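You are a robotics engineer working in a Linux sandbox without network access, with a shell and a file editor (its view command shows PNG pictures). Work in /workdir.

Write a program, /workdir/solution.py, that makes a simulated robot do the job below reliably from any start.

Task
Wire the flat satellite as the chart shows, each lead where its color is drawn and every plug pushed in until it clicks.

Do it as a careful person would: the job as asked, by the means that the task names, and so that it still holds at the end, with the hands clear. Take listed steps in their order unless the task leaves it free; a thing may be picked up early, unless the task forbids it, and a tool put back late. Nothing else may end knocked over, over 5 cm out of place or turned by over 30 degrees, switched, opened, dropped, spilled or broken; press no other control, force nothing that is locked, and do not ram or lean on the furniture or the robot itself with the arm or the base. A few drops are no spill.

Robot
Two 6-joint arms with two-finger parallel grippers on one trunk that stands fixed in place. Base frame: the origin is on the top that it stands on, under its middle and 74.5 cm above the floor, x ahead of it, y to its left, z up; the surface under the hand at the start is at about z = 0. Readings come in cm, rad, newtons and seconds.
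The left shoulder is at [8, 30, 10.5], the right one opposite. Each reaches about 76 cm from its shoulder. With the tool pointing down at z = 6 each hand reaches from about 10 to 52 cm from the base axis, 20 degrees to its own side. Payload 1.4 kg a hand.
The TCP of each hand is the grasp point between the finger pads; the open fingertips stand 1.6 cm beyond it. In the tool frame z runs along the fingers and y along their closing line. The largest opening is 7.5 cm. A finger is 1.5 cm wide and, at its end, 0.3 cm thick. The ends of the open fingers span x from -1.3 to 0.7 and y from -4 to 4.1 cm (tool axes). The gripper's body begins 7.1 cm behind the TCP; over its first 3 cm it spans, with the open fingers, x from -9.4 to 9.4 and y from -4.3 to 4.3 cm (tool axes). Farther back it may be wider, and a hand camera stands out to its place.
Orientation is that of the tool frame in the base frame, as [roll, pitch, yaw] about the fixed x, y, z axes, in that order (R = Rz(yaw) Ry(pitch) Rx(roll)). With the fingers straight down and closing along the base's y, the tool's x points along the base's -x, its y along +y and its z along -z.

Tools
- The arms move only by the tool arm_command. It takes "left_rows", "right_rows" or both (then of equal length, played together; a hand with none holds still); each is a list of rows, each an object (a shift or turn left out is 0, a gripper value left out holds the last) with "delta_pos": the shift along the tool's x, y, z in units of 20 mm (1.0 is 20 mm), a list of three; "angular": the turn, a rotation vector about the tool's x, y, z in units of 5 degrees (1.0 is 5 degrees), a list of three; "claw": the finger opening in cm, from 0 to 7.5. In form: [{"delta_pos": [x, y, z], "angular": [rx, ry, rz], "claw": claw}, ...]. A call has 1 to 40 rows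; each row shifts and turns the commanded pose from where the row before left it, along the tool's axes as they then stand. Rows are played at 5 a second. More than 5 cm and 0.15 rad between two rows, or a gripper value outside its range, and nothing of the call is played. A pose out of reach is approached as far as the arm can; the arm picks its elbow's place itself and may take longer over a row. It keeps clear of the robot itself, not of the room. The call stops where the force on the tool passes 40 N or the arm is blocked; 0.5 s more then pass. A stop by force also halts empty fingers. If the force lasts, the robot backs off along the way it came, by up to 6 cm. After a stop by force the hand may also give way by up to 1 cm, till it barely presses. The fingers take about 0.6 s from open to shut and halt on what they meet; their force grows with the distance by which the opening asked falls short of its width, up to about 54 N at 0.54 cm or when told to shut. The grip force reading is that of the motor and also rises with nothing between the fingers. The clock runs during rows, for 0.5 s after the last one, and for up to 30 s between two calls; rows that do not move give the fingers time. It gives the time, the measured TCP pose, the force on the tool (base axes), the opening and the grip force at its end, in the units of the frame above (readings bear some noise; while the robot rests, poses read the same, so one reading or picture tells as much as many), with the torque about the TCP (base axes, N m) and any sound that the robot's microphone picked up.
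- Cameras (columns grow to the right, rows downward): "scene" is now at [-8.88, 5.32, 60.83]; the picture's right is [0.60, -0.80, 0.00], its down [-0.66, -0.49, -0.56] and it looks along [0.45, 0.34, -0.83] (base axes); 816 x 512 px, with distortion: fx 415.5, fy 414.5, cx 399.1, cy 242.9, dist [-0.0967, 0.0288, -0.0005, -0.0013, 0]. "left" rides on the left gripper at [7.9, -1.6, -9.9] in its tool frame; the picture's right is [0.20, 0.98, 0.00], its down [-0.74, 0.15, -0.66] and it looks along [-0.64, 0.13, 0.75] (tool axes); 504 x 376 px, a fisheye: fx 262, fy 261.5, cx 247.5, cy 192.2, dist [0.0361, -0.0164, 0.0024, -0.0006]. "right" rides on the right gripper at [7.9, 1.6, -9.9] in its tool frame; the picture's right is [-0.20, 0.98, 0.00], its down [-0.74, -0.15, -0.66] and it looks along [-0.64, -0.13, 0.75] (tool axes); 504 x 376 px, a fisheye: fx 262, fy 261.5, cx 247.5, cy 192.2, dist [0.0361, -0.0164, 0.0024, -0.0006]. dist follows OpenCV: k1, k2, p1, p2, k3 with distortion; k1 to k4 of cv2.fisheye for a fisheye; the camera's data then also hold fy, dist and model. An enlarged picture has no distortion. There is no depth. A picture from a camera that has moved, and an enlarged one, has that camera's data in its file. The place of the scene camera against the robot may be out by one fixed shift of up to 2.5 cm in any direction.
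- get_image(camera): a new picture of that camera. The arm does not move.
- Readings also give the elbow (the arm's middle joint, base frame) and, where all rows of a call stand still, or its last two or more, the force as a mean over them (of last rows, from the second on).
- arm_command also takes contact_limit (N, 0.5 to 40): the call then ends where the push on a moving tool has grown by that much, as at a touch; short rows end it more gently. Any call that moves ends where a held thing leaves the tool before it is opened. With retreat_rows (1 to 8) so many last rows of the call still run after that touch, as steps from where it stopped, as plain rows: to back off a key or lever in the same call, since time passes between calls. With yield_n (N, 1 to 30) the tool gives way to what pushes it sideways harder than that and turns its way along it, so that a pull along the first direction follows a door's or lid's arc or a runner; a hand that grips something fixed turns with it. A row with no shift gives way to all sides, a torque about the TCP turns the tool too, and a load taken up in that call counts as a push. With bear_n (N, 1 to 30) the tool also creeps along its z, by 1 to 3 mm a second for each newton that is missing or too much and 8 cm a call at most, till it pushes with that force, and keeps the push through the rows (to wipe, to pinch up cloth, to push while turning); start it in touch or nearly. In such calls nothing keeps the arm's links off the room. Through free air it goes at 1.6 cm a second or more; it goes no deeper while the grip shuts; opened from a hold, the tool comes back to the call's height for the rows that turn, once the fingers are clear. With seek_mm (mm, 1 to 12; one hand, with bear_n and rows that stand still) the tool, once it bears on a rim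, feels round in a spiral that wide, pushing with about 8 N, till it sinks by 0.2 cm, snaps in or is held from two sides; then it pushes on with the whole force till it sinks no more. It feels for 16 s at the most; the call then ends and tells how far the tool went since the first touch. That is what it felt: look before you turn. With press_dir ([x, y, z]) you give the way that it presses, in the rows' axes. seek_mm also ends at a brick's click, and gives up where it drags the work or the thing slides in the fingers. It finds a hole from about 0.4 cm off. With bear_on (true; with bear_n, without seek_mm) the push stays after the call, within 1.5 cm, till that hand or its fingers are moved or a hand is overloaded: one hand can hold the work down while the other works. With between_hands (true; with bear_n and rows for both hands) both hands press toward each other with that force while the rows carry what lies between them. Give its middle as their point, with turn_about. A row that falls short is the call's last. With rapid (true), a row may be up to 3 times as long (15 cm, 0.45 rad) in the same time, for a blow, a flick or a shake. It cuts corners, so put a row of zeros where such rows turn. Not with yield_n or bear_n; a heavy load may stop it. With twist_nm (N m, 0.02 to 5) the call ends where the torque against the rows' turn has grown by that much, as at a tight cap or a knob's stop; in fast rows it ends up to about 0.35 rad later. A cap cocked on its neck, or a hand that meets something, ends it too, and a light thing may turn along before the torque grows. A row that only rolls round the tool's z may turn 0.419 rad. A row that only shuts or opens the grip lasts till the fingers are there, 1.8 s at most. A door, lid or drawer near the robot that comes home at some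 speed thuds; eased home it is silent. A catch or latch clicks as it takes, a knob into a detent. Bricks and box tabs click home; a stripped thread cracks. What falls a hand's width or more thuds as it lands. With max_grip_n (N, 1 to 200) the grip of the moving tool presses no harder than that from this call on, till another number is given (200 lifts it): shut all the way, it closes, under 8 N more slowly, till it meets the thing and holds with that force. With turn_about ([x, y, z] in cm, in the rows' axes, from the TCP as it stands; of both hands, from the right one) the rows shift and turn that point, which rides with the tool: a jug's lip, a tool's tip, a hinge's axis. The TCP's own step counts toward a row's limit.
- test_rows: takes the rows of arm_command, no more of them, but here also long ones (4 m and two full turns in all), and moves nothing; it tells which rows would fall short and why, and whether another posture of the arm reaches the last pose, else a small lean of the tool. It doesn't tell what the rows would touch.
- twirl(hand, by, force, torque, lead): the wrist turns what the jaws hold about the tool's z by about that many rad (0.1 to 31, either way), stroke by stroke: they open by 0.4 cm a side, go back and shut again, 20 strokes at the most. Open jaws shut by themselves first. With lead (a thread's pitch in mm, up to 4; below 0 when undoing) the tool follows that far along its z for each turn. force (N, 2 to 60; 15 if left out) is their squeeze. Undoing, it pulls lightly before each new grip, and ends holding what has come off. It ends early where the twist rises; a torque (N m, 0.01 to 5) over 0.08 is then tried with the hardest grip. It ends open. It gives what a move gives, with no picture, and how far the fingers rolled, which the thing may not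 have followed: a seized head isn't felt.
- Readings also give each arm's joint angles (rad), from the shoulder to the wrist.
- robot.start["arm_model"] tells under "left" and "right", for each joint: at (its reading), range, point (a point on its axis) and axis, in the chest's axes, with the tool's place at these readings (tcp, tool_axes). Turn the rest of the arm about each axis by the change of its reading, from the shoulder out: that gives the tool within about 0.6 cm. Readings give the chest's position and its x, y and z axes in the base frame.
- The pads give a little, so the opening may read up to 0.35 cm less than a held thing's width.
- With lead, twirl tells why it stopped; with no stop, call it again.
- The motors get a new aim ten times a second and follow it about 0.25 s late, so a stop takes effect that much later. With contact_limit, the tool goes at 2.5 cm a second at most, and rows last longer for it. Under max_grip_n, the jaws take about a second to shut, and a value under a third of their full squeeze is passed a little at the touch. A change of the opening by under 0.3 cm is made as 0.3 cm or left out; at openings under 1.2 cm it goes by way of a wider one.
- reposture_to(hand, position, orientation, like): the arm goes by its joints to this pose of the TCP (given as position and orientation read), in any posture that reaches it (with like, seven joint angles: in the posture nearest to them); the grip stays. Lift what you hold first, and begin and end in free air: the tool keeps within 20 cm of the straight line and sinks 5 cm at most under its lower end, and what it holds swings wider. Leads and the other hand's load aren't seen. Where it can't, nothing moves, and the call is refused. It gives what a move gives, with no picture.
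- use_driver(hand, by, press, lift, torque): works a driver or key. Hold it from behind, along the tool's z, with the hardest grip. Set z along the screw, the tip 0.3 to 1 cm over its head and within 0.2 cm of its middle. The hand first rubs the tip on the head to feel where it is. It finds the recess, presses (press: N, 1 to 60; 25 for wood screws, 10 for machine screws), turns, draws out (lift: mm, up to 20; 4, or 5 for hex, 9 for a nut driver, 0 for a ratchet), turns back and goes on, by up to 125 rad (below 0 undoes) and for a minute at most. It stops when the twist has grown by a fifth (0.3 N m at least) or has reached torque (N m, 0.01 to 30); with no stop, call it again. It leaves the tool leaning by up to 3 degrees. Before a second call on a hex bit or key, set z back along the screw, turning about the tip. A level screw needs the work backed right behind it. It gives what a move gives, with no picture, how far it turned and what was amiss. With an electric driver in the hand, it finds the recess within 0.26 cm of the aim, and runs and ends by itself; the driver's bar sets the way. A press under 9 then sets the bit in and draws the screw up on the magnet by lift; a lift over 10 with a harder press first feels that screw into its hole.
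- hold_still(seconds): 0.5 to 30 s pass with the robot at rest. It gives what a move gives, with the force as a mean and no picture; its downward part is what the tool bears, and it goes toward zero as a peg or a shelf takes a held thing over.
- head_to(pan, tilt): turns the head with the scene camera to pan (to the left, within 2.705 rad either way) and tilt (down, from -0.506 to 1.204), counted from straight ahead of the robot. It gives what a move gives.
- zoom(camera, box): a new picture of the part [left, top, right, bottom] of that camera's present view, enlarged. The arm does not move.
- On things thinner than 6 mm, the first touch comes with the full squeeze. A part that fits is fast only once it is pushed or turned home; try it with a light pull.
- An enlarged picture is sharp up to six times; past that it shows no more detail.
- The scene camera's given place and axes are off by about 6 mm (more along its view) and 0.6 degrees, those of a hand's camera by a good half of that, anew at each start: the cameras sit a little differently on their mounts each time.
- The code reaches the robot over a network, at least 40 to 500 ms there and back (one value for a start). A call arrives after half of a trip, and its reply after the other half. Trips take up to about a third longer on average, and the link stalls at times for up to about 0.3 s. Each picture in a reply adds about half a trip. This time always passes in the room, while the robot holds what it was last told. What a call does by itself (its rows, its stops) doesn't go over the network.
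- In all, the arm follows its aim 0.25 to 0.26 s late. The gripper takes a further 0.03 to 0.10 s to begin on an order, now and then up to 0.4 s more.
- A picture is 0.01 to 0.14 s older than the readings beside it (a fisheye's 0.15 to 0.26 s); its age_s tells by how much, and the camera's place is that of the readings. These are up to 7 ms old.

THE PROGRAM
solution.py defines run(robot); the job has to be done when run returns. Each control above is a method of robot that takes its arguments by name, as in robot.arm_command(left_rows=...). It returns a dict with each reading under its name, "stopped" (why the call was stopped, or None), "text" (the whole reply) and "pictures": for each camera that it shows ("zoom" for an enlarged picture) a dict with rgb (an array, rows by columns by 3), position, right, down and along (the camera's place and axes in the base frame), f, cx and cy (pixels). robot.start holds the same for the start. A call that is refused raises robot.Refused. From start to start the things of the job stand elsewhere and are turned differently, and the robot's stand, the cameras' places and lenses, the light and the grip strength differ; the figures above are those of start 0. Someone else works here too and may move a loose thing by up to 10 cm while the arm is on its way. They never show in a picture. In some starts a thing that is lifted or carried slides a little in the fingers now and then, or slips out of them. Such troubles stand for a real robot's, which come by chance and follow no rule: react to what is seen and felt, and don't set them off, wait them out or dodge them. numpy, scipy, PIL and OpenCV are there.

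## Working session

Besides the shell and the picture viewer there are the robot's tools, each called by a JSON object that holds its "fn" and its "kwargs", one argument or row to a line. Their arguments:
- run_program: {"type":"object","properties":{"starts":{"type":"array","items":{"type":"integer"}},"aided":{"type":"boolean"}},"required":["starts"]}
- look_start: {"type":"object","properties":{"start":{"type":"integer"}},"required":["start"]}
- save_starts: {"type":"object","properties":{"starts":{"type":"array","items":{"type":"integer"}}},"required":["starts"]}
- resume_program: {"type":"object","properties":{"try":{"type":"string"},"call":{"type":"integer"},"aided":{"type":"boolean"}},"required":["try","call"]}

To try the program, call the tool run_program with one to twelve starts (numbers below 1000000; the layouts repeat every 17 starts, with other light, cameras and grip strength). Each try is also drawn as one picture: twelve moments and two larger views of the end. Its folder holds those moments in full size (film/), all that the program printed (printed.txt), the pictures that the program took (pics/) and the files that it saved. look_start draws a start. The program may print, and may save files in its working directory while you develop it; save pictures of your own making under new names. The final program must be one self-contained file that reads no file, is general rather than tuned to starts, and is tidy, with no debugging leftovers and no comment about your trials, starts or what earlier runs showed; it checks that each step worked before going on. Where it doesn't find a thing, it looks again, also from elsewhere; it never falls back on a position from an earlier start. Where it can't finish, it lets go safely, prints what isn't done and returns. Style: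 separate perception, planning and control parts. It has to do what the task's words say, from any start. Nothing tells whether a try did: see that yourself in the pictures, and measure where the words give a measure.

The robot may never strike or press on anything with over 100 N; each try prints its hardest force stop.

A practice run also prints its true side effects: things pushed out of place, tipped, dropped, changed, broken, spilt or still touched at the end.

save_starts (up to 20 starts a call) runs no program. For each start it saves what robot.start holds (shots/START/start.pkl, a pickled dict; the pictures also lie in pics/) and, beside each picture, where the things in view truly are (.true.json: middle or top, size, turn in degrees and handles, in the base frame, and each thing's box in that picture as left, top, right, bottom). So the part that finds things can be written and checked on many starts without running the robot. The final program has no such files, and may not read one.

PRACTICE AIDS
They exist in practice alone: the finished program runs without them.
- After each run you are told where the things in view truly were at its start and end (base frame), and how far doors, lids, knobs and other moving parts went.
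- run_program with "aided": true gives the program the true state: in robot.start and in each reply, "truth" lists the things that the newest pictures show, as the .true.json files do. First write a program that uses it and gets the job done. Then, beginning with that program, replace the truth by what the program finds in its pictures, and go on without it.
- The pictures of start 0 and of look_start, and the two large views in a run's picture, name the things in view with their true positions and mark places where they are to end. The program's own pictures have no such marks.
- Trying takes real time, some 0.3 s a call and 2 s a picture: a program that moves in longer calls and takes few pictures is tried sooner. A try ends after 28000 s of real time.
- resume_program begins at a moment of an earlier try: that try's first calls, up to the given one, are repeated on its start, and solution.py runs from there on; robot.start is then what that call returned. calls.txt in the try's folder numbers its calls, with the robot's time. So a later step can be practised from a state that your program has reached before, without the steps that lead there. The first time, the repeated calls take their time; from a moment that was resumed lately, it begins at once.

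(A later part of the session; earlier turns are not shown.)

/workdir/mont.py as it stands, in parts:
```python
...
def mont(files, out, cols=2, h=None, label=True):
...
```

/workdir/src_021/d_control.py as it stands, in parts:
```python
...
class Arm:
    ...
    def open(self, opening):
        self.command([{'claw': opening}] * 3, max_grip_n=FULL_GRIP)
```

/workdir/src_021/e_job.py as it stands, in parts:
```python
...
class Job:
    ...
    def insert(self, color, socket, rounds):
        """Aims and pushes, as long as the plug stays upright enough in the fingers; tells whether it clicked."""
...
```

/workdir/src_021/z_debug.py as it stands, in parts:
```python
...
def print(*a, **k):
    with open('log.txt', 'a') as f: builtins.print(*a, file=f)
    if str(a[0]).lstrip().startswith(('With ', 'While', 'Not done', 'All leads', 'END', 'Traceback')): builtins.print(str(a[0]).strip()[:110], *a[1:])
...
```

```bash
cd /workdir; cat > dev/pushstats.py <<'E'
import glob,re,sys,numpy as np
np.set_printoptions(precision=2,suppress=True,linewidth=200)
rows=[]
for d in sorted(glob.glob('/workdir/runs/'+sys.argv[1])):
    L=open(d+'/log.txt').read().split('\n'); k=0; pushes=[]; naim=0; sock=None; before=None; th=None
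    for l in L:
        if ' yaw ' in l and re.search(r'#\d+ yaw ',l): k=0; sock=l.split(' yaw ')[1]
        if ' held ' in l and ' th ' in l: th=float(re.search(r' th (-?[\d.]+)',l)[1])
        if ' aim ' in l: naim+=1
        if 'before push' in l: pushes=[]; m=re.search(r'TRUE \[(.*?)\].*tilt (\d+)',l); before=m and (m[1],m[2]); na=naim; naim=0
        if '  push ' in l:
            m=re.search(r'push \[(.*?)\] F \[(.*?)\] ([\d.]+)(.*)',l); pushes.append((np.array(m[1].split(),float),float(m[3])))
            if 'snap' in m[4]: rows.append((d[-7:],sock,k,th,na,before,pushes[-1],'SNAP',len(pushes))); 
        if ' missed ' in l and l[0].isdigit():
            m=re.search(r'TRUE \[(.*?)\].*tilt (\d+)',l)
            rows.append((d[-7:],sock,k,th,na,before,pushes[-1],m and m[1]+' t'+m[2],len(pushes))); k+=1
if len(sys.argv)>2:
    for r in rows:
        if r[2]<int(sys.argv[2]): print(*r)
for k in range(4):
    R=[r for r in rows if r[2]==k]
    ent=[r for r in R if r[7]=='SNAP' or r[7] and float(r[7].split(',')[2].split()[0])<5.75]
    print(k,len(R),'entered',len(ent),'snap',sum(r[7]=='SNAP' for r in R),'aims',np.mean([r[4] for r in R] or [0]))
E
python3 dev/pushstats.py '021_*' 1 | cut -c1-200
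```

```text
_start0 POWER B -5.0 0 26.1 2 ('34.8, 25.0, 6.3', '2') (array([ 0.  ,  0.06, -0.84]), 12.4) 34.9, 25.0, 5.3 t2 12
_start0 RADIO POWER -15.0 0 26.5 1 ('34.9, 15.3, 6.6', '1') (array([ 0.06,  0.09, -0.77]), 9.2) 35.0, 15.3, 5.4 t1 12
_start0 RADIO POWER 5.0 0 27.6 1 ('35.0, 15.2, 6.1', '0') (array([-0.04,  0.15, -0.69]), 10.6) 35.0, 15.3, 5.4 t1 12
_start0 RADIO POWER 20.0 0 29.5 1 ('34.9, 15.2, 6.0', '1') (array([-0.04,  0.13, -0.7 ]), 10.8) 34.9, 15.3, 5.4 t2 12
_start0 RADIO POWER -15.0 0 32.9 2 ('35.0, 15.3, 6.3', '0') (array([ 0.02,  0.03, -0.66]), 9.2) 35.0, 15.3, 5.4 t0 12
_start0 RADIO POWER 5.0 0 30.6 1 ('34.9, 15.2, 6.4', '1') (array([ 0.07,  0.09, -0.69]), 7.8) 34.9, 15.3, 5.4 t2 12
_start0 RADIO POWER 20.0 0 30.6 1 ('34.9, 15.2, 6.3', '1') (array([-0.05,  0.08, -0.71]), 10.5) 34.9, 15.3, 5.4 t2 12
_start0 RADIO POWER -15.0 0 20.9 2 ('34.9, 15.3, 6.3', '0') (array([ 0.06,  0.12, -0.76]), 11.9) 35.0, 15.3, 5.3 t0 12
_start0 RADIO POWER -35.0 0 21.7 1 ('35.0, 15.2, 6.3', '1') (array([ 0.01,  0.13, -0.71]), 11.7) 35.0, 15.3, 5.3 t0 12
_start0 RADIO POWER -50.0 0 22.7 1 ('35.0, 15.2, 6.1', '1') (array([-0.04,  0.15, -1.07]), 11.2) SNAP 12
_start1 POWER B -5.0 0 17.2 5 ('45.0, 25.0, 6.2', '0') (array([-0.01,  0.02, -0.5 ]), 5.4) 45.0, 25.0, 5.5 t1 12
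_start1 POWER B 15.0 0 17.6 1 ('44.9, 25.0, 6.2', '0') (array([ 0.03,  0.03, -0.48]), 5.5) 45.0, 25.0, 5.5 t1 12
_start1 POWER B 30.0 0 17.3 1 ('45.0, 25.0, 6.4', '1') (array([-0.03,  0.04, -0.53]), 6.3) 45.0, 25.0, 5.4 t0 12
_start1 POWER B -5.0 0 17.2 1 ('45.0, 25.0, 6.3', '1') (array([-0.03,  0.01, -0.43]), 6.1) 45.0, 25.0, 5.5 t0 12
_start1 POWER B 15.0 0 17.0 1 ('45.1, 25.0, 6.1', '1') (array([-0.07,  0.02, -0.4 ]), 6.5) 45.0, 25.0, 5.5 t1 12
_start1 POWER B 30.0 0 17.8 2 ('45.0, 25.0, 6.2', '0') (array([-0.02,  0.03, -0.47]), 5.7) 45.0, 25.0, 5.4 t0 12
_start1 POWER B -5.0 0 18.2 1 ('47.2, 25.0, 6.9', '23') (array([ 0.04,  0.06, -0.49]), 5.5) 46.7, 24.9, 6.1 t17 12
_start1 POWER B 15.0 0 22.2 1 ('46.5, 25.4, 6.9', '19') (array([ 0.03,  0.02, -0.51]), 5.2) 46.6, 25.5, 6.2 t20 12
_start1 POWER B 30.0 0 22.2 4 ('46.4, 25.9, 6.8', '19') (array([-0.1 ,  0.01, -0.41]), 6.0) 46.4, 25.9, 6.2 t20 12
start10 POWER B -5.0 0 15.5 1 ('45.1, 24.9, 6.1', '1') (array([-0.08,  0.03, -0.59]), 8.2) 45.0, 25.0, 5.4 t1 12
start10 POWER B 15.0 0 15.5 5 ('45.2, 25.1, 5.9', '0') (array([ 0.06, -0.01, -0.11]), 9.4) 45.2, 25.0, 5.9 t1 12
start10 POWER B 30.0 0 15.6 4 ('45.1, 25.0, 6.3', '1') (array([-0.06,  0.  , -0.53]), 8.1) 45.0, 25.0, 5.4 t0 12
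start10 POWER B -5.0 0 17.8 5 ('45.0, 24.9, 6.0', '1') (array([-0.07,  0.03, -0.56]), 8.3) 45.0, 25.0, 5.4 t1 12
start10 POWER B 15.0 0 20.3 3 ('45.0, 24.9, 6.4', '0') (array([ 0.14, -0.09, -0.2 ]), 8.1) 45.2, 24.8, 5.9 t0 12
start10 POWER B 30.0 0 20.9 2 ('45.0, 25.0, 6.2', '0') (array([-0.05,  0.06, -0.57]), 7.0) 45.0, 25.0, 5.4 t1 12
start10 POWER B -5.0 0 24.0 1 ('45.0, 25.0, 6.5', '0') (array([-0.01,  0.03, -0.58]), 6.3) 45.0, 25.0, 5.5 t0 12
start10 POWER B -25.0 0 26.7 4 ('44.9, 25.0, 6.4', '0') (array([ 0.04,  0.  , -0.66]), 5.9) 45.0, 25.0, 5.4 t1 12
start10 POWER B -40.0 0 27.5 4 ('45.0, 24.9, 6.4', '0') (array([-0.03,  0.03, -0.61]), 6.6) 45.0, 25.0, 5.5 t1 12
start11 POWER B -5.0 0 17.3 1 ('40.0, 25.0, 6.3', '1') (array([-0.06,  0.02, -0.74]), 11.9) 40.0, 25.0, 5.3 t0 12
start11 POWER B -25.0 0 19.2 1 ('40.0, 25.0, 6.2', '0') (array([-0.07, -0.03, -0.79]), 12.1) 40.0, 25.0, 5.3 t1 12
start11 POWER B -40.0 0 18.6 1 ('40.1, 25.0, 6.2', '0') (array([-0.08,  0.03, -0.72]), 12.4) 40.0, 25.0, 5.3 t1 12
start14 POWER B -5.0 0 5.0 5 ('34.9, 24.9, 6.4', '0') (array([-0.08,  0.  , -0.41]), 21.5) 34.8, 24.9, 5.9 t1 12
start14 RADIO POWER -15.0 0 26.6 4 ('34.7, 15.3, 6.5', '2') (array([ 0.1 ,  0.06, -0.87]), 9.5) 34.9, 15.3, 5.4 t3 12
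start14 RADIO POWER -35.0 0 27.7 1 ('34.8, 15.3, 6.4', '2') (array([-0.15,  0.04, -0.34]), 13.4) 34.7, 15.4, 5.9 t3 12
start14 RADIO POWER 20.0 0 30.5 3 ('34.7, 15.1, 6.3', '3') (array([-0.18,  0.05, -0.41]), 14.7) 34.7, 15.1, 5.9 t4 12
start14 RADIO POWER -20.0 0 19.5 1 ('35.0, 15.3, 6.5', '0') (array([-0.03,  0.06, -1.16]), 10.9) SNAP 12
start14 RADIO LINK -10.0 0 31.4 1 ('34.7, 9.7, 6.5', '2') (array([ 0.11,  0.03, -0.7 ]), 5.8) 34.9, 9.7, 5.5 t3 12
start14 RADIO LINK 10.0 0 31.5 3 ('34.8, 9.6, 6.5', '2') (array([ 0.09,  0.08, -0.67]), 6.7) 34.9, 9.7, 5.5 t3 12
start14 RADIO LINK -45.0 0 28.8 1 ('35.0, 9.6, 6.1', '1') (array([-0.06,  0.15, -0.67]), 10.5) 35.0, 9.7, 5.3 t0 12
start14 RADIO LINK -10.0 0 28.5 1 ('34.8, 9.7, 6.3', '1') (array([ 0.03,  0.06, -0.68]), 7.5) 34.9, 9.7, 5.4 t1 12
start14 RADIO LINK 10.0 0 30.5 1 ('34.8, 9.6, 6.2', '2') (array([ 0.07,  0.04, -0.64]), 6.4) 34.9, 9.7, 5.4 t4 12
start14 RADIO LINK -45.0 0 26.6 1 ('35.0, 9.6, 6.1', '1') (array([-0.06,  0.18, -0.67]), 10.7) 35.0, 9.7, 5.4 t1 12
_start2 POWER B -5.0 0 15.9 1 ('45.1, 25.0, 6.1', '1') (array([-0.08,  0.01, -0.48]), 8.3) 45.0, 25.0, 5.4 t1 12
_start2 POWER B 15.0 0 16.6 1 ('45.1, 24.9, 6.3', '1') (array([-0.08,  0.01, -0.51]), 7.2) 45.0, 25.0, 5.4 t0 12
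_start2 POWER B 30.0 0 16.6 3 ('45.1, 25.0, 6.3', '0') (array([-0.04,  0.04, -0.57]), 7.3) 45.0, 25.0, 5.4 t0 12
_start2 POWER B -5.0 0 20.3 1 ('44.9, 25.0, 6.1', '0') (array([ 0.03,  0.01, -0.58]), 6.6) 45.0, 25.0, 5.5 t0 12
_start2 POWER B 15.0 0 24.1 2 ('45.0, 24.9, 6.3', '0') (array([-0.05,  0.04, -0.56]), 6.1) 45.0, 25.0, 5.4 t0 12
_start2 POWER B 30.0 0 25.6 1 ('45.0, 25.0, 6.3', '0') (array([-0.04,  0.07, -0.55]), 6.3) 45.0, 25.0, 5.4 t0 12
_start2 POWER B -5.0 0 23.4 2 ('45.1, 25.0, 6.0', '1') (array([-0.06,  0.06, -0.52]), 7.0) 45.0, 25.0, 5.4 t0 12
_start2 POWER B 15.0 0 24.8 2 ('45.0, 25.0, 6.1', '1') (array([-0.07,  0.03, -0.52]), 6.5) 45.0, 25.0, 5.4 t0 12
_start2 POWER B 30.0 0 25.4 3 ('45.1, 25.0, 6.0', '2') (array([-0.1 ,  0.03, -0.46]), 6.8) 45.0, 25.0, 5.4 t1 12
_start4 POWER B -0.0 0 23.9 1 ('29.9, 24.9, 6.1', '0') (array([-0.1 ,  0.09, -1.2 ]), 10.3) SNAP 7
_start4 RADIO POWER -20.0 0 31.4 4 ('30.0, 15.3, 6.3', '0') (array([-0.17,  0.03, -1.25]), 11.5) SNAP 10
_start4 RADIO LINK -5.0 0 25.6 3 ('29.9, 9.7, 6.1', '1') (array([-0.15,  0.02, -1.19]), 12.1) SNAP 12
_start5 POWER B -5.0 0 20.4 2 ('45.0, 24.9, 6.3', '0') (array([-0.06,  0.05, -0.63]), 6.3) 45.0, 25.0, 5.4 t1 12
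_start5 POWER B 15.0 0 19.6 1 ('45.1, 25.0, 6.2', '1') (array([-0.12,  0.03, -0.54]), 7.5) 45.0, 25.0, 5.4 t1 12
_start5 POWER B 30.0 0 20.7 2 ('45.1, 25.1, 5.9', '1') (array([-0.11, -0.01, -0.51]), 7.5) 45.0, 25.0, 5.4 t1 12
_start5 POWER B -5.0 0 21.4 5 ('45.1, 25.0, 6.1', '2') (array([-0.18,  0.01, -0.52]), 8.1) 45.0, 25.0, 5.4 t1 12
_start5 POWER B 15.0 0 21.6 4 ('45.2, 25.0, 6.2', '2') (array([-0.23, -0.05, -0.57]), 9.4) 45.1, 25.0, 5.4 t2 12
_start5 POWER B 30.0 0 24.9 3 ('44.9, 24.9, 6.5', '1') (array([-0.03,  0.07, -0.57]), 5.7) 44.9, 25.0, 5.5 t2 12
_start5 POWER B -5.0 0 31.6 1 ('45.0, 25.0, 6.4', '1') (array([ 0.21, -0.04, -0.14]), 3.8) 45.2, 25.0, 5.9 t2 12
_start5 POWER B 15.0 0 21.5 1 ('45.0, 25.0, 6.3', '0') (array([-0.05,  0.03, -0.6 ]), 6.2) 45.0, 25.0, 5.4 t1 12
_start5 POWER B 30.0 0 22.8 1 ('45.0, 25.0, 6.1', '0') (array([-0.11,  0.02, -0.54]), 8.0) 45.0, 25.0, 5.5 t0 12
_start7 POWER B -5.0 0 8.4 1 ('35.0, 25.0, 6.4', '1') (array([-0.05, -0.02, -1.27]), 13.1) SNAP 9
_start7 RADIO POWER -20.0 0 26.5 1 ('35.1, 15.2, 6.2', '2') (array([-0.1 , -0.16, -0.17]), 11.4) 35.2, 15.1, 5.9 t1 9
_start7 RADIO LINK -10.0 0 25.7 3 ('35.1, 9.7, 6.2', '2') (array([-0.16, -0.02, -0.78]), 10.4) 35.1, 9.7, 5.3 t2 12
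_start7 RADIO LINK -30.0 0 27.3 2 ('35.1, 9.6, 6.0', '2') (array([-0.23, -0.08, -0.78]), 10.2) 35.0, 9.7, 5.3 t1 12
_start7 RADIO LINK -45.0 0 27.6 2 ('35.1, 9.6, 6.2', '2') (array([-0.22, -0.03, -0.81]), 11.8) 35.0, 9.6, 5.3 t2 12
_start9 POWER B -5.0 0 25.0 1 ('34.9, 25.0, 6.3', '1') (array([ 0.04,  0.07, -0.82]), 12.1) 35.0, 25.0, 5.3 t1 12
_start9 RADIO POWER -15.0 0 21.8 1 ('35.1, 15.3, 6.2', '1') (array([-0.02,  0.07, -0.69]), 12.8) 35.0, 15.3, 5.3 t1 12
_start9 RADIO POWER -35.0 0 23.0 1 ('34.9, 15.3, 6.2', '1') (array([ 0.26, -0.06, -0.12]), 11.2) 35.2, 15.1, 5.9 t1 11
_start9 RADIO POWER -50.0 0 22.8 3 ('35.0, 15.2, 6.1', '1') (array([-0.02,  0.16, -1.04]), 10.9) SNAP 11
_start9 RADIO LINK -10.0 0 26.8 1 ('34.9, 9.7, 6.5', '0') (array([ 0.09,  0.03, -0.67]), 8.0) 35.0, 9.7, 5.4 t1 12
_start9 RADIO LINK 10.0 0 28.9 2 ('34.8, 9.6, 6.4', '1') (array([ 0.28, -0.1 , -0.18]), 6.0) 35.1, 9.6, 5.9 t3 12
_start9 RADIO LINK -45.0 0 27.6 1 ('34.9, 9.8, 6.3', '1') (array([ 0.33, -0.15, -0.18]), 5.7) 35.2, 9.5, 5.9 t2 12
_start9 RADIO LINK -15.0 0 18.1 3 ('34.9, 9.7, 6.5', '1') (array([ 0.14,  0.02, -0.7 ]), 8.1) 34.9, 9.7, 5.4 t1 12
_start9 RADIO LINK -25.0 0 17.6 2 ('35.0, 9.7, 6.0', '1') (array([ 0.03,  0.07, -0.63]), 10.6) 35.0, 9.7, 5.4 t0 12
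_start9 RADIO LINK -50.0 0 18.8 3 ('34.9, 9.7, 6.2', '0') (array([ 0.29, -0.08, -0.16]), 10.6) 35.2, 9.6, 5.9 t1 12
0 78 entered 64 snap 7 aims 1.9871794871794872
1 70 entered 54 snap 2 aims 2.057142857142857
2 68 entered 46 snap 2 aims 1.9264705882352942
3 66 entered 17 snap 0 aims 1.9848484848484849
```

```bash
cd /workdir; cat > dev/pushstats2.py <<'E'
import glob,re,sys,numpy as np
np.set_printoptions(precision=2,suppress=True,linewidth=200)
rows=[]
for d in sorted(glob.glob('/workdir/runs/'+sys.argv[1])):
    L=open(d+'/log.txt').read().split('\n'); k=0; pushes=[]
    for l in L:
        if re.search(r'#\d+ yaw ',l): k=0; sock=l.split(' yaw ')[1]; yaw=np.radians(float(sock.split()[-1]))
        if ' held ' in l and ' th ' in l: th=float(re.search(r' th (-?[\d.]+)',l)[1])
        if ' aim ' in l: aim=np.array(re.search(r'\[(.*?)\]',l)[1].split(),float)
        if 'before push' in l: pushes=[]
        if '  push ' in l:
            m=re.search(r'push \[(.*?)\] F \[(.*?)\] ([\d.]+)(.*)',l); pushes.append(np.array(m[1].split(),float))
            if 'snap' in m[4]: rows.append((d[-7:],sock,k,th,aim,pushes,True,None,yaw))
        if ' missed ' in l and l[0].isdigit():
            m=re.search(r'TRUE \[(.*?)\].*tilt (\d+)',l)
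            if m: t=np.array(eval(m[1])); rows.append((d[-7:],sock,k,th,aim,pushes,t[2]<5.75,t,yaw))
            k+=1
def rot(v,yaw): c,s=np.cos(yaw),np.sin(yaw); return np.array([c*v[0]+s*v[1],-s*v[0]+c*v[1],v[2]])
for k in range(4):
  for ok in (True,False):
    R=[r for r in rows if r[2]==k and r[6]==ok]
    A=np.array([np.r_[rot(r[4],r[8]),rot(r[5][0],r[8]),rot(r[5][1],r[8]),rot(r[5][-1],r[8])] for r in R if len(r[5])>1])
    print(k,ok,len(R),A.mean(0),'\n          sd',A.std(0))
for r in rows:
    if not r[6] and r[2] in (0,1,3): print(r[0],r[1],r[2],r[3],rot(r[4],r[8]),rot(r[5][0],r[8]),rot(r[5][1],r[8]),rot(r[5][-1],r[8]),r[7])
E
python3 dev/pushstats2.py '021_*' | cut -c1-200
```

```text
0 True 64 [-0.   -0.    0.02  0.03  0.02 -0.27  0.02  0.03 -0.35 -0.04  0.04 -0.69] 
          sd [0.04 0.04 0.12 0.07 0.03 0.07 0.06 0.03 0.07 0.08 0.06 0.2 ]
0 False 14 [-0.   -0.   -0.01  0.12 -0.   -0.14  0.12  0.01 -0.16  0.07  0.01 -0.27] 
          sd [0.06 0.04 0.1  0.14 0.09 0.1  0.13 0.09 0.1  0.16 0.1  0.14]
1 True 54 [-0.01 -0.   -0.    0.03  0.02 -0.24  0.02  0.02 -0.31 -0.02  0.03 -0.62] 
          sd [0.04 0.03 0.14 0.07 0.03 0.06 0.06 0.03 0.08 0.08 0.07 0.16]
1 False 16 [ 0.01 -0.01  0.02  0.09 -0.01 -0.15  0.08 -0.01 -0.17  0.04  0.01 -0.27] 
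          sd [0.04 0.04 0.13 0.16 0.07 0.06 0.17 0.07 0.07 0.2  0.07 0.1 ]
2 True 46 [ 0.    0.01 -0.01 -0.06  0.03 -0.28 -0.07  0.04 -0.37 -0.13  0.06 -0.7 ] 
          sd [0.04 0.04 0.12 0.06 0.03 0.08 0.06 0.03 0.09 0.07 0.06 0.15]
2 False 22 [ 0.02 -0.01 -0.    0.06 -0.01 -0.03  0.05 -0.01 -0.05  0.01 -0.02 -0.14] 
          sd [0.05 0.04 0.09 0.12 0.04 0.13 0.13 0.04 0.14 0.16 0.07 0.17]
3 True 17 [ 0.01 -0.    0.07  0.14 -0.   -0.2   0.13  0.01 -0.27  0.08 -0.   -0.54] 
          sd [0.04 0.03 0.07 0.05 0.04 0.07 0.05 0.04 0.07 0.06 0.07 0.09]
3 False 49 [ 0.   -0.01  0.04  0.11 -0.01 -0.1   0.11 -0.01 -0.11  0.07  0.01 -0.19] 
          sd [0.04 0.04 0.15 0.17 0.06 0.07 0.17 0.06 0.07 0.18 0.06 0.1 ]
_start0 POWER B -5.0 1 27.7 [-0.06 -0.03 -0.03] [-0.07 -0.03 -0.14] [-0.09 -0.04 -0.16] [-0.18 -0.02 -0.23] [34.7 24.9  5.9]
_start0 RADIO POWER -15.0 1 27.9 [ 0.03 -0.06 -0.19] [-0.08 -0.02 -0.12] [-0.09  0.01 -0.13] [-0.17  0.04 -0.23] [34.7 15.3  5.9]
_start0 RADIO POWER -15.0 3 28.7 [ 0.01 -0.03  0.09] [ 0.05 -0.09 -0.09] [ 0.04 -0.05 -0.1 ] [-0.03 -0.05 -0.17] [34.7 15.2  5.9]
_start0 RADIO POWER 5.0 3 28.5 [-0.03 -0.02  0.02] [-0.07 -0.08 -0.07] [-0.07 -0.06 -0.08] [-0.13  0.02 -0.13] [34.7 15.2  5.9]
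_start0 RADIO POWER 20.0 3 29.8 [0.07 0.02 0.08] [ 0.1  -0.02 -0.12] [ 0.08 -0.03 -0.12] [ 0.01  0.05 -0.2 ] [34.8 15.1  5.9]
_start0 RADIO POWER 5.0 3 33.4 [-0.04 -0.01 -0.13] [-0.   -0.03 -0.1 ] [-0.02 -0.03 -0.11] [-0.07  0.04 -0.23] [34.6 15.2  5.9]
_start0 RADIO POWER 20.0 3 32.5 [ 0.05  0.04 -0.2 ] [ 0.08 -0.03 -0.15] [ 0.12  0.02 -0.17] [ 0.09  0.1  -0.23] [34.7 15.1  5.9]
_start0 RADIO POWER -15.0 3 23.0 [-0.01 -0.02 -0.16] [-0.07  0.   -0.14] [-0.09  0.01 -0.15] [-0.12  0.05 -0.18] [34.6 15.3  5.9]
_start0 RADIO POWER -35.0 3 23.3 [-0.05  0.04  0.05] [ 0.02 -0.06 -0.1 ] [ 0.01 -0.04 -0.12] [-0.06  0.01 -0.21] [34.8 15.3  5.9]
_start1 POWER B -5.0 3 16.6 [ 0.02 -0.08  0.08] [0.26 0.01 0.07] [0.25 0.03 0.06] [ 0.24  0.03 -0.  ] [45.2 25.   5.9]
_start1 POWER B 15.0 3 17.9 [-0.01 -0.08  0.1 ] [-0.03 -0.05 -0.12] [-0.03 -0.03 -0.11] [-0.06 -0.04 -0.12] [44.7 24.8  5.9]
_start1 POWER B 30.0 3 18.4 [ 0.02 -0.    0.27] [ 0.04 -0.07 -0.06] [ 0.05 -0.06 -0.06] [ 0.   -0.07 -0.08] [44.8 24.8  5.9]
_start1 POWER B 15.0 3 17.4 [-0.02 -0.   -0.22] [ 0.37 -0.06  0.05] [ 0.36 -0.06  0.05] [ 0.3  -0.06  0.02] [45.2 25.   5.9]
_start1 POWER B 30.0 3 17.6 [-0.01 -0.06 -0.01] [-0.04 -0.01 -0.01] [-0.05 -0.02 -0.01] [-0.05  0.01 -0.02] [44.8 24.8  5.9]
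_start1 POWER B -5.0 0 18.2 [-0.05 -0.02 -0.04] [ 0.04  0.   -0.26] [ 0.05  0.01 -0.29] [ 0.03  0.06 -0.49] [46.7 24.9  6.1]
_start1 POWER B -5.0 1 18.1 [0.05 0.02 0.15] [-0.02 -0.   -0.27] [-0.02 -0.01 -0.27] [-0.06 -0.02 -0.37] [46.8 24.9  6.1]
_start1 POWER B -5.0 3 21.7 [-0.02  0.06  0.06] [ 0.19  0.04 -0.12] [ 0.19  0.04 -0.14] [ 0.17  0.01 -0.31] [46.6 24.9  6.4]
_start1 POWER B 15.0 0 22.2 [-0.02 -0.01 -0.08] [ 0.06  0.02 -0.29] [ 0.06  0.02 -0.33] [ 0.03  0.01 -0.51] [46.6 25.5  6.2]
_start1 POWER B 15.0 1 22.8 [0.05 0.02 0.21] [ 0.04  0.06 -0.21] [ 0.    0.05 -0.3 ] [ 0.    0.09 -0.49] [46.5 25.4  6.3]
_start1 POWER B 15.0 3 22.6 [ 0.01  0.05 -0.2 ] [-0.05  0.09 -0.04] [-0.05  0.07 -0.04] [-0.1   0.03 -0.08] [46.3 25.4  6.7]
_start1 POWER B 30.0 0 22.2 [-0.02  0.08 -0.08] [-0.02  0.02 -0.22] [ 0.03  0.11 -0.25] [-0.08  0.06 -0.41] [46.4 25.9  6.2]
_start1 POWER B 30.0 1 22.3 [ 0.04 -0.01 -0.02] [ 0.03  0.06 -0.26] [ 0.02  0.04 -0.27] [ 0.01  0.05 -0.47] [46.4 25.9  6.2]
_start1 POWER B 30.0 3 23.2 [ 0.08 -0.02  0.24] [ 0.18  0.05 -0.21] [ 0.15  0.05 -0.29] [ 0.14  0.05 -0.44] [46.4 25.9  6.3]
start10 POWER B 15.0 0 15.5 [ 0.17  0.03 -0.22] [ 0.13 -0.02  0.04] [0.13 0.02 0.02] [ 0.06 -0.03 -0.11] [45.2 25.   5.9]
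start10 POWER B 30.0 3 16.2 [ 0.05 -0.01 -0.13] [ 0.31 -0.1  -0.04] [ 0.31 -0.09 -0.05] [ 0.29 -0.08 -0.17] [45.2 25.   5.9]
start10 POWER B 15.0 0 20.3 [ 0.01 -0.04  0.15] [ 0.14 -0.19 -0.06] [ 0.13 -0.19 -0.09] [ 0.11 -0.12 -0.2 ] [45.2 24.8  5.9]
start10 POWER B 15.0 1 20.3 [ 0.07  0.01 -0.16] [ 0.13 -0.05 -0.02] [ 0.12 -0.04 -0.04] [ 0.08 -0.04 -0.13] [45.2 25.   5.9]
start10 POWER B 15.0 3 20.3 [ 0.1  -0.06  0.47] [-0.06 -0.06 -0.06] [-0.06 -0.03 -0.07] [-0.09 -0.05 -0.17] [44.8 24.9  5.9]
start10 POWER B 30.0 1 21.5 [-0.06 -0.14  0.2 ] [-0.13 -0.13 -0.08] [-0.13 -0.12 -0.09] [-0.11 -0.07 -0.2 ] [44.9 24.8  5.9]
start10 POWER B 30.0 3 22.2 [-0.   -0.08  0.21] [ 0.02 -0.09 -0.15] [ 0.02 -0.06 -0.16] [-0.01 -0.03 -0.26] [44.8 24.7  5.9]
start10 POWER B -5.0 3 29.1 [-0.01  0.02  0.03] [-0.06 -0.03 -0.23] [-0.06 -0.02 -0.24] [-0.08 -0.03 -0.37] [44.5 25.   5.9]
start10 POWER B -25.0 3 31.8 [ 0.    0.02 -0.02] [ 0.04 -0.04 -0.27] [ 0.05 -0.01 -0.29] [ 0.01 -0.03 -0.39] [44.5 25.1  5.9]
start10 POWER B -40.0 3 28.2 [-0.05 -0.04 -0.29] [ 0.32  0.14 -0.05] [ 0.3   0.14 -0.06] [ 0.26  0.17 -0.15] [45.2 25.   5.9]
start11 POWER B -5.0 3 18.9 [ 0.05 -0.06  0.16] [ 0.29 -0.04 -0.04] [ 0.29 -0.04 -0.06] [ 0.26 -0.07 -0.14] [40.2 24.9  5.9]
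start11 POWER B -25.0 3 20.2 [ 0.03 -0.02  0.1 ] [ 0.43  0.17 -0.11] [ 0.41  0.23 -0.12] [ 0.36  0.19 -0.24] [40.2 25.   5.9]
start14 POWER B -5.0 0 5.0 [ 0.03 -0.05  0.03] [-0.07 -0.04 -0.22] [-0.06 -0.04 -0.23] [-0.08 -0.01 -0.41] [34.8 24.9  5.9]
start14 RADIO POWER -15.0 1 26.0 [ 0.04 -0.01  0.03] [ 0.38  0.05 -0.17] [ 0.33 -0.01 -0.2 ] [ 0.29  0.04 -0.28] [35.1 15.2  5.9]
start14 RADIO POWER -15.0 3 27.2 [-0.03 -0.03  0.07] [ 0.    0.03 -0.21] [ 0.01 -0.05 -0.23] [-0.1   0.07 -0.38] [34.5 15.3  5.9]
start14 RADIO POWER -35.0 0 27.7 [ 0.03 -0.03  0.02] [-0.06  0.   -0.19] [-0.09  0.   -0.22] [-0.15 -0.05 -0.34] [34.7 15.4  5.9]
start14 RADIO POWER -35.0 1 28.4 [ 0.01 -0.01  0.  ] [ 0.29  0.14 -0.15] [ 0.29  0.15 -0.17] [ 0.25  0.11 -0.25] [35.1 15.3  5.9]
start14 RADIO POWER -35.0 3 29.0 [0.04 0.   0.07] [ 0.01 -0.01 -0.15] [-0.    0.   -0.17] [-0.08  0.01 -0.29] [34.7 15.4  5.9]
start14 RADIO POWER 20.0 0 30.5 [-0.04  0.06 -0.1 ] [-0.04  0.04 -0.22] [-0.01  0.08 -0.24] [-0.15  0.11 -0.41] [34.7 15.1  5.9]
start14 RADIO POWER 20.0 1 29.9 [ 0.02 -0.02  0.14] [ 0.    0.   -0.15] [-0.04 -0.02 -0.18] [-0.1  -0.01 -0.3 ] [34.8 15.1  5.9]
start14 RADIO POWER 20.0 3 30.6 [-0.01  0.04  0.05] [-0.04 -0.01 -0.15] [-0.05 -0.   -0.17] [-0.11  0.02 -0.29] [34.6 15.   5.9]
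start14 RADIO LINK -10.0 1 30.7 [0.06 0.   0.01] [-0.07 -0.   -0.16] [-0.09 -0.02 -0.18] [-0.16 -0.03 -0.28] [34.7  9.7  5.9]
start14 RADIO LINK -10.0 3 30.9 [-0.   -0.03  0.22] [-0.08  0.03 -0.14] [-0.1   0.   -0.16] [-0.18  0.09 -0.33] [34.6  9.7  5.9]
start14 RADIO LINK 10.0 3 31.2 [ 0.01 -0.02  0.01] [-0.05  0.03 -0.13] [-0.05  0.03 -0.15] [-0.17  0.04 -0.27] [34.6  9.6  5.9]
start14 RADIO LINK -45.0 3 30.9 [-0.07  0.01  0.  ] [-0.03 -0.07 -0.06] [-0.05 -0.06 -0.08] [-0.12 -0.11 -0.19] [34.7  9.8  5.9]
start14 RADIO LINK -10.0 3 28.8 [-0.06  0.05  0.01] [ 0.02 -0.07 -0.04] [ 0.   -0.08 -0.06] [-0.07 -0.05 -0.2 ] [34.7  9.6  5.9]
start14 RADIO LINK -45.0 3 28.6 [ 0.03 -0.04 -0.03] [ 0.37  0.08 -0.03] [ 0.36  0.08 -0.04] [ 0.39  0.09 -0.13] [35.2  9.6  5.9]
_start2 POWER B -5.0 3 16.7 [-0.03 -0.04  0.05] [ 0.37 -0.05  0.03] [ 0.36 -0.05  0.02] [ 0.31 -0.06 -0.01] [45.2 25.   5.9]
_start2 POWER B 15.0 3 17.4 [ 0.03 -0.03 -0.14] [ 0.43 -0.05 -0.01] [ 0.41 -0.07 -0.02] [ 0.37 -0.06 -0.08] [45.2 25.   5.9]
_start2 POWER B 30.0 3 17.0 [0.04 0.06 0.13] [ 0.35 -0.07 -0.05] [ 0.34 -0.07 -0.05] [ 0.3  -0.06 -0.11] [45.2 25.   5.9]
_start2 POWER B 15.0 3 26.2 [-0.05 -0.02 -0.24] [ 0.05 -0.03 -0.08] [ 0.04 -0.03 -0.08] [ 0.06 -0.02 -0.11] [44.8 24.8  5.9]
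_start2 POWER B 30.0 3 26.6 [0.   0.01 0.12] [-0.01 -0.03 -0.05] [-0.   -0.01 -0.07] [-0.02  0.04 -0.11] [44.9 24.8  5.9]
_start5 POWER B 15.0 3 22.0 [-0.02  0.08  0.09] [ 0.05 -0.02 -0.12] [ 0.04 -0.   -0.14] [-0.02 -0.01 -0.21] [44.8 24.9  5.9]
_start5 POWER B 30.0 1 22.5 [0.01 0.03 0.24] [ 0.14 -0.17 -0.07] [ 0.13 -0.18 -0.08] [ 0.1  -0.15 -0.15] [45.2 24.9  5.9]
_start5 POWER B 30.0 3 23.4 [-0.    0.07  0.01] [ 0.06  0.03 -0.1 ] [ 0.05  0.04 -0.13] [-0.01  0.03 -0.2 ] [44.8 24.8  5.9]
_start5 POWER B 15.0 3 24.0 [ 0.   -0.02  0.04] [ 0.38 -0.05 -0.01] [ 0.37 -0.05 -0.03] [ 0.35 -0.05 -0.06] [45.2 25.   5.9]
_start5 POWER B 30.0 3 25.4 [-0.02 -0.02  0.16] [-0.02 -0.07 -0.17] [-0.01 -0.06 -0.19] [-0.05 -0.04 -0.26] [44.8 24.8  5.9]
_start5 POWER B -5.0 0 31.6 [0.02 0.04 0.12] [ 0.19  0.01 -0.09] [ 0.17  0.   -0.11] [ 0.21 -0.02 -0.14] [45.2 25.   5.9]
_start5 POWER B -5.0 3 35.9 [-0.   -0.06  0.09] [ 0.42 -0.01 -0.11] [ 0.43 -0.02 -0.11] [ 0.45 -0.   -0.11] [45.1 25.   5.9]
_start5 POWER B 30.0 3 25.1 [-0.03 -0.03  0.15] [-0.08 -0.01 -0.09] [-0.09 -0.02 -0.11] [-0.15 -0.02 -0.24] [44.8 24.8  5.9]
_start7 RADIO POWER -20.0 0 26.5 [-0.04 -0.06  0.08] [ 0.11 -0.    0.03] [ 0.07 -0.06 -0.04] [-0.04 -0.18 -0.17] [35.2 15.1  5.9]
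_start9 POWER B -5.0 1 25.2 [0.01 0.   0.1 ] [ 0.31  0.03 -0.11] [ 0.29  0.04 -0.12] [ 0.23  0.05 -0.2 ] [35.2 25.   5.9]
_start9 RADIO POWER -15.0 3 23.7 [ 0.02 -0.01  0.15] [ 0.49 -0.04 -0.08] [ 0.46 -0.03 -0.08] [ 0.46 -0.   -0.13] [35.2 15.2  5.9]
_start9 RADIO POWER -35.0 0 23.0 [-0.01  0.   -0.05] [ 0.31  0.03 -0.06] [ 0.29  0.03 -0.07] [ 0.25  0.1  -0.12] [35.2 15.1  5.9]
_start9 RADIO POWER -35.0 1 41.3 [-0.06  0.   -0.07] [ 0.39 -0.01 -0.15] [ 0.49  0.   -0.17] [ 0.56  0.1  -0.18] [35.9 14.6  5.9]
_start9 RADIO POWER -35.0 3 25.6 [-0.    0.04  0.05] [ 0.39  0.11 -0.17] [ 0.38  0.12 -0.17] [ 0.33  0.1  -0.24] [35.1 15.2  5.9]
_start9 RADIO LINK -10.0 1 28.0 [ 0.02  0.02 -0.1 ] [ 0.04 -0.03 -0.14] [ 0.02 -0.05 -0.15] [-0.01 -0.02 -0.2 ] [34.8  9.6  5.9]
_start9 RADIO LINK -10.0 3 28.0 [-0.08 -0.    0.09] [ 0.04 -0.03 -0.11] [ 0.02 -0.03 -0.11] [-0.01  0.04 -0.2 ] [34.7  9.6  5.9]
_start9 RADIO LINK 10.0 0 28.9 [ 0.   -0.04  0.08] [ 0.28 -0.16 -0.14] [ 0.28 -0.16 -0.15] [ 0.26 -0.15 -0.18] [35.1  9.6  5.9]
_start9 RADIO LINK 10.0 3 28.9 [ 0.07 -0.02  0.14] [ 0.06 -0.   -0.15] [ 0.05  0.01 -0.16] [-0.01  0.02 -0.24] [34.7  9.6  5.9]
_start9 RADIO LINK -45.0 0 27.6 [-0.01  0.06  0.02] [ 0.36  0.11 -0.14] [ 0.35  0.11 -0.14] [ 0.34  0.13 -0.18] [35.2  9.5  5.9]
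_start9 RADIO LINK -15.0 3 18.2 [ 0.01 -0.02  0.17] [ 0.06  0.03 -0.19] [ 0.06  0.03 -0.2 ] [ 0.02  0.07 -0.25] [36.3  8.9  6.3]
_start9 RADIO LINK -25.0 3 19.0 [ 0.03 -0.02 -0.  ] [-0.01 -0.05 -0.13] [-0.   -0.02 -0.14] [-0.05  0.01 -0.22] [34.7  9.7  5.9]
_start9 RADIO LINK -50.0 0 18.8 [-0.08 -0.02 -0.05] [ 0.29  0.17 -0.07] [ 0.28  0.17 -0.08] [ 0.25  0.17 -0.16] [35.2  9.6  5.9]
_start9 RADIO LINK -50.0 1 19.1 [-0.05  0.03 -0.11] [ 0.01 -0.03 -0.21] [ 0.01 -0.03 -0.21] [-0.07 -0.01 -0.3 ] [34.7  9.8  5.9]
_start9 RADIO LINK -50.0 3 19.1 [ 0.    0.   -0.29] [ 0.03  0.   -0.06] [ 0.03  0.01 -0.07] [-0.02  0.03 -0.15] [34.8  9.8  5.9]
```

```bash
cd /workdir; grep -l "seek" runs/*/calls.txt | head; grep -l seek_mm src_0*/*.py exp_*.py; ls runs/021_start1 | head -20; sed -n 1,5p runs/021_start1/calls.txt | cut -c1-250; grep -n "=====\|With\|held" runs/021_start1/log.txt | cut -c1-180 | awk 'NR>55 && NR<75'
```

```text
calls.txt
ck14.pkl
ck290.pkl
ck554.pkl
ck823.pkl
film
film.png
log.txt
moves.pkl
pics
printed.txt
solution.py
1 2.3 s arm_command
2 6.1 s arm_command
3 7.2 s head_to
4 7.4 s get_image
5 8.7 s zoom
512:702s #530 held [ 0.31 -0.03  1.46] th 17.3 [1.   0.42 1.  ] w 1.35 at [46.99 24.88  7.29] tilt 1 TRUE [45.0, 25.2, 7.2] yaw -72 tilt 1
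514:705s #533 held [ 0.29 -0.03  1.55] th 17.6 [0.99 0.56 1.  ] w 1.35 at [46.95 24.61  6.15] tilt 1 TRUE [44.9, 25.1, 6.1] yaw -72 tilt 1
530:With the yellow lead: the yellow plug did not click into POWER B.
532:737s #554 ========= yellow ['POWER B', 'RADIO POWER'] real 1957
539:748s #562 down err [0.04 0.07 0.25] held [0.83 0.06 1.23] th 84 F [0.1, 1.6, 5.4]
541:755s #566 held [ 0.77 -0.04  1.42] th 83.2 [0.83 0.5  0.64] w 1.36 at [32.52 40.98  6.85] tilt 57 TRUE [30.5, 41.2, 7.1] yaw -48 tilt 53
545:768s #575 held [-0.19 -0.04  2.24] th 18.2 [0.97 0.52 1.  ] w 1.36 at [32.26 39.73  7.88] tilt 1 TRUE [30.4, 39.8, 8.0] yaw -34 tilt 1
548:773s #578 held [-0.2   0.04  2.19] th 18.7 [1.   0.43 1.  ] w 1.36 at [46.93 25.36  8.41] tilt 1 TRUE [47.1, 25.9, 9.1] yaw -176 tilt 23
551:775s #581 held [-0.14  0.05  2.14] th 18.2 [1.  0.4 1. ] w 1.36 at [46.94 24.97  7.2 ] tilt 1 TRUE [47.1, 25.4, 7.9] yaw -177 tilt 23
568:796s #597 held [-0.08  0.04  2.07] th 18.9 [1.   0.42 0.96] w 1.36 at [46.89 24.97  7.43] tilt 1 TRUE [46.5, 25.1, 7.9] yaw -176 tilt 16
570:798s #600 held [-0.01  0.02  1.94] th 18.1 [1.   0.58 0.96] w 1.36 at [46.94 24.82  6.31] tilt 0 TRUE [46.7, 25.1, 6.7] yaw -176 tilt 17
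588:821s #617 held [-0.07  0.03  2.02] th 20.1 [1.   0.42 0.95] w 1.36 at [46.99 24.93  7.38] tilt 3 TRUE [46.7, 25.1, 7.9] yaw -176 tilt 16
590:824s #620 held [-0.02  0.01  1.95] th 19.6 [1.   0.55 0.99] w 1.36 at [47.09 24.86  6.09] tilt 1 TRUE [46.9, 25.2, 6.6] yaw -176 tilt 17
607:845s #636 held [-0.11  0.06  2.12] th 20.7 [1.   0.37 0.95] w 1.36 at [47.22 24.91  7.57] tilt 1 TRUE [46.8, 25.0, 8.2] yaw -176 tilt 17
609:848s #639 held [-0.09  0.04  2.13] th 21.7 [1.   0.39 0.95] w 1.36 at [46.96 24.58  6.81] tilt 1 TRUE [46.5, 24.9, 7.5] yaw -176 tilt 19
629:872s #657 held [-0.11  0.02  2.16] th 22.2 [1.   0.44 1.  ] w 1.36 at [47.03 25.14  8.45] tilt 1 TRUE [46.6, 26.0, 9.1] yaw -156 tilt 19
631:876s #660 held [-0.14  0.01  2.16] th 22.2 [1.   0.37 1.  ] w 1.36 at [47.11 25.16  7.23] tilt 1 TRUE [46.6, 26.0, 7.9] yaw -156 tilt 19
648:896s #676 held [-0.12  0.01  2.16] th 22.3 [0.97 0.35 1.  ] w 1.36 at [46.99 25.01  7.44] tilt 1 TRUE [46.5, 25.7, 8.1] yaw -155 tilt 19
650:898s #679 held [-0.12  0.04  2.18] th 22.8 [1.   0.38 1.  ] w 1.36 at [47.1  24.84  6.56] tilt 1 TRUE [46.6, 25.7, 7.3] yaw -156 tilt 19
```

```bash
cd /workdir; ls runs/021_start1/pics | wc -l; ls runs/021_start1/pics | sed -n '1,6p'; awk '$1<=581 && ($4=="zoom"||$4=="get_image")' runs/021_start1/calls.txt | wc -l; cat mont.py; ls runs/021_start1/pics/*.png | tail -5
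```

```text
346
000_left.json
000_left.png
000_right.json
000_right.png
000_scene.json
000_scene.png
125
import sys, cv2, numpy as np
def mont(files, out, cols=2, h=None, label=True):
    ims=[cv2.imread(f) if isinstance(f,str) else f for f in files]
    if h: ims=[cv2.resize(i,(int(i.shape[1]*h/i.shape[0]),h),interpolation=cv2.INTER_AREA if i.shape[0]>h else cv2.INTER_CUBIC) for i in ims]
    H=max(i.shape[0] for i in ims); W=max(i.shape[1] for i in ims)
    rows=(len(ims)+cols-1)//cols
    o=np.zeros((H*rows,W*cols,3),np.uint8)
    for k,i in enumerate(ims):
        r,c=divmod(k,cols); o[r*H:r*H+i.shape[0],c*W:c*W+i.shape[1]]=i
        if label and isinstance(files[k],str): cv2.putText(o,files[k].split('/')[-1][:-4],(c*W+3,r*H+14),0,0.5,(255,0,255),1)
    cv2.imwrite(out,o)
if __name__=='__main__':
    mont(sys.argv[4:],sys.argv[1],int(sys.argv[2]),int(sys.argv[3]) or None)
runs/021_start1/pics/854_left.png
runs/021_start1/pics/855_zoom.png
runs/021_start1/pics/858_left.png
runs/021_start1/pics/859_zoom.png
runs/021_start1/pics/876_left.png
```

```bash
cd /workdir; cat > dev/pic.py <<'E'
"""pic.py RUN call1 call2 ... -> montage of the pictures taken at (or just before) these calls"""
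import sys,glob,os
sys.path.insert(0,'/workdir')
from mont import mont
d=glob.glob('/workdir/runs/'+sys.argv[1])[0]
calls=[l.split() for l in open(d+'/calls.txt')]
pc=[int(c[0]) for c in calls if len(c)>3 and c[3] in('zoom','get_image')]
pics=[p for p in sorted(glob.glob(d+'/pics/*.png'),key=lambda p:int(os.path.basename(p).split('_')[0])) if not os.path.basename(p).startswith('000')]
assert len(pc)==len(pics),(len(pc),len(pics))
sel=[pics[max(i for i,c in enumerate(pc) if c<=int(a))] for a in sys.argv[2:]]
print(sel); mont(sel,'/workdir/v/a.png',min(3,len(sel)),400 if len(sel)>2 else 560)
E
python3 dev/pic.py 021_start1 566 575 577 578 596 600
```

```text
['/workdir/runs/021_start1/pics/617_zoom.png', '/workdir/runs/021_start1/pics/626_zoom.png', '/workdir/runs/021_start1/pics/629_left.png', '/workdir/runs/021_start1/pics/630_zoom.png', '/workdir/runs/021_start1/pics/648_left.png', '/workdir/runs/021_start1/pics/652_zoom.png']
```

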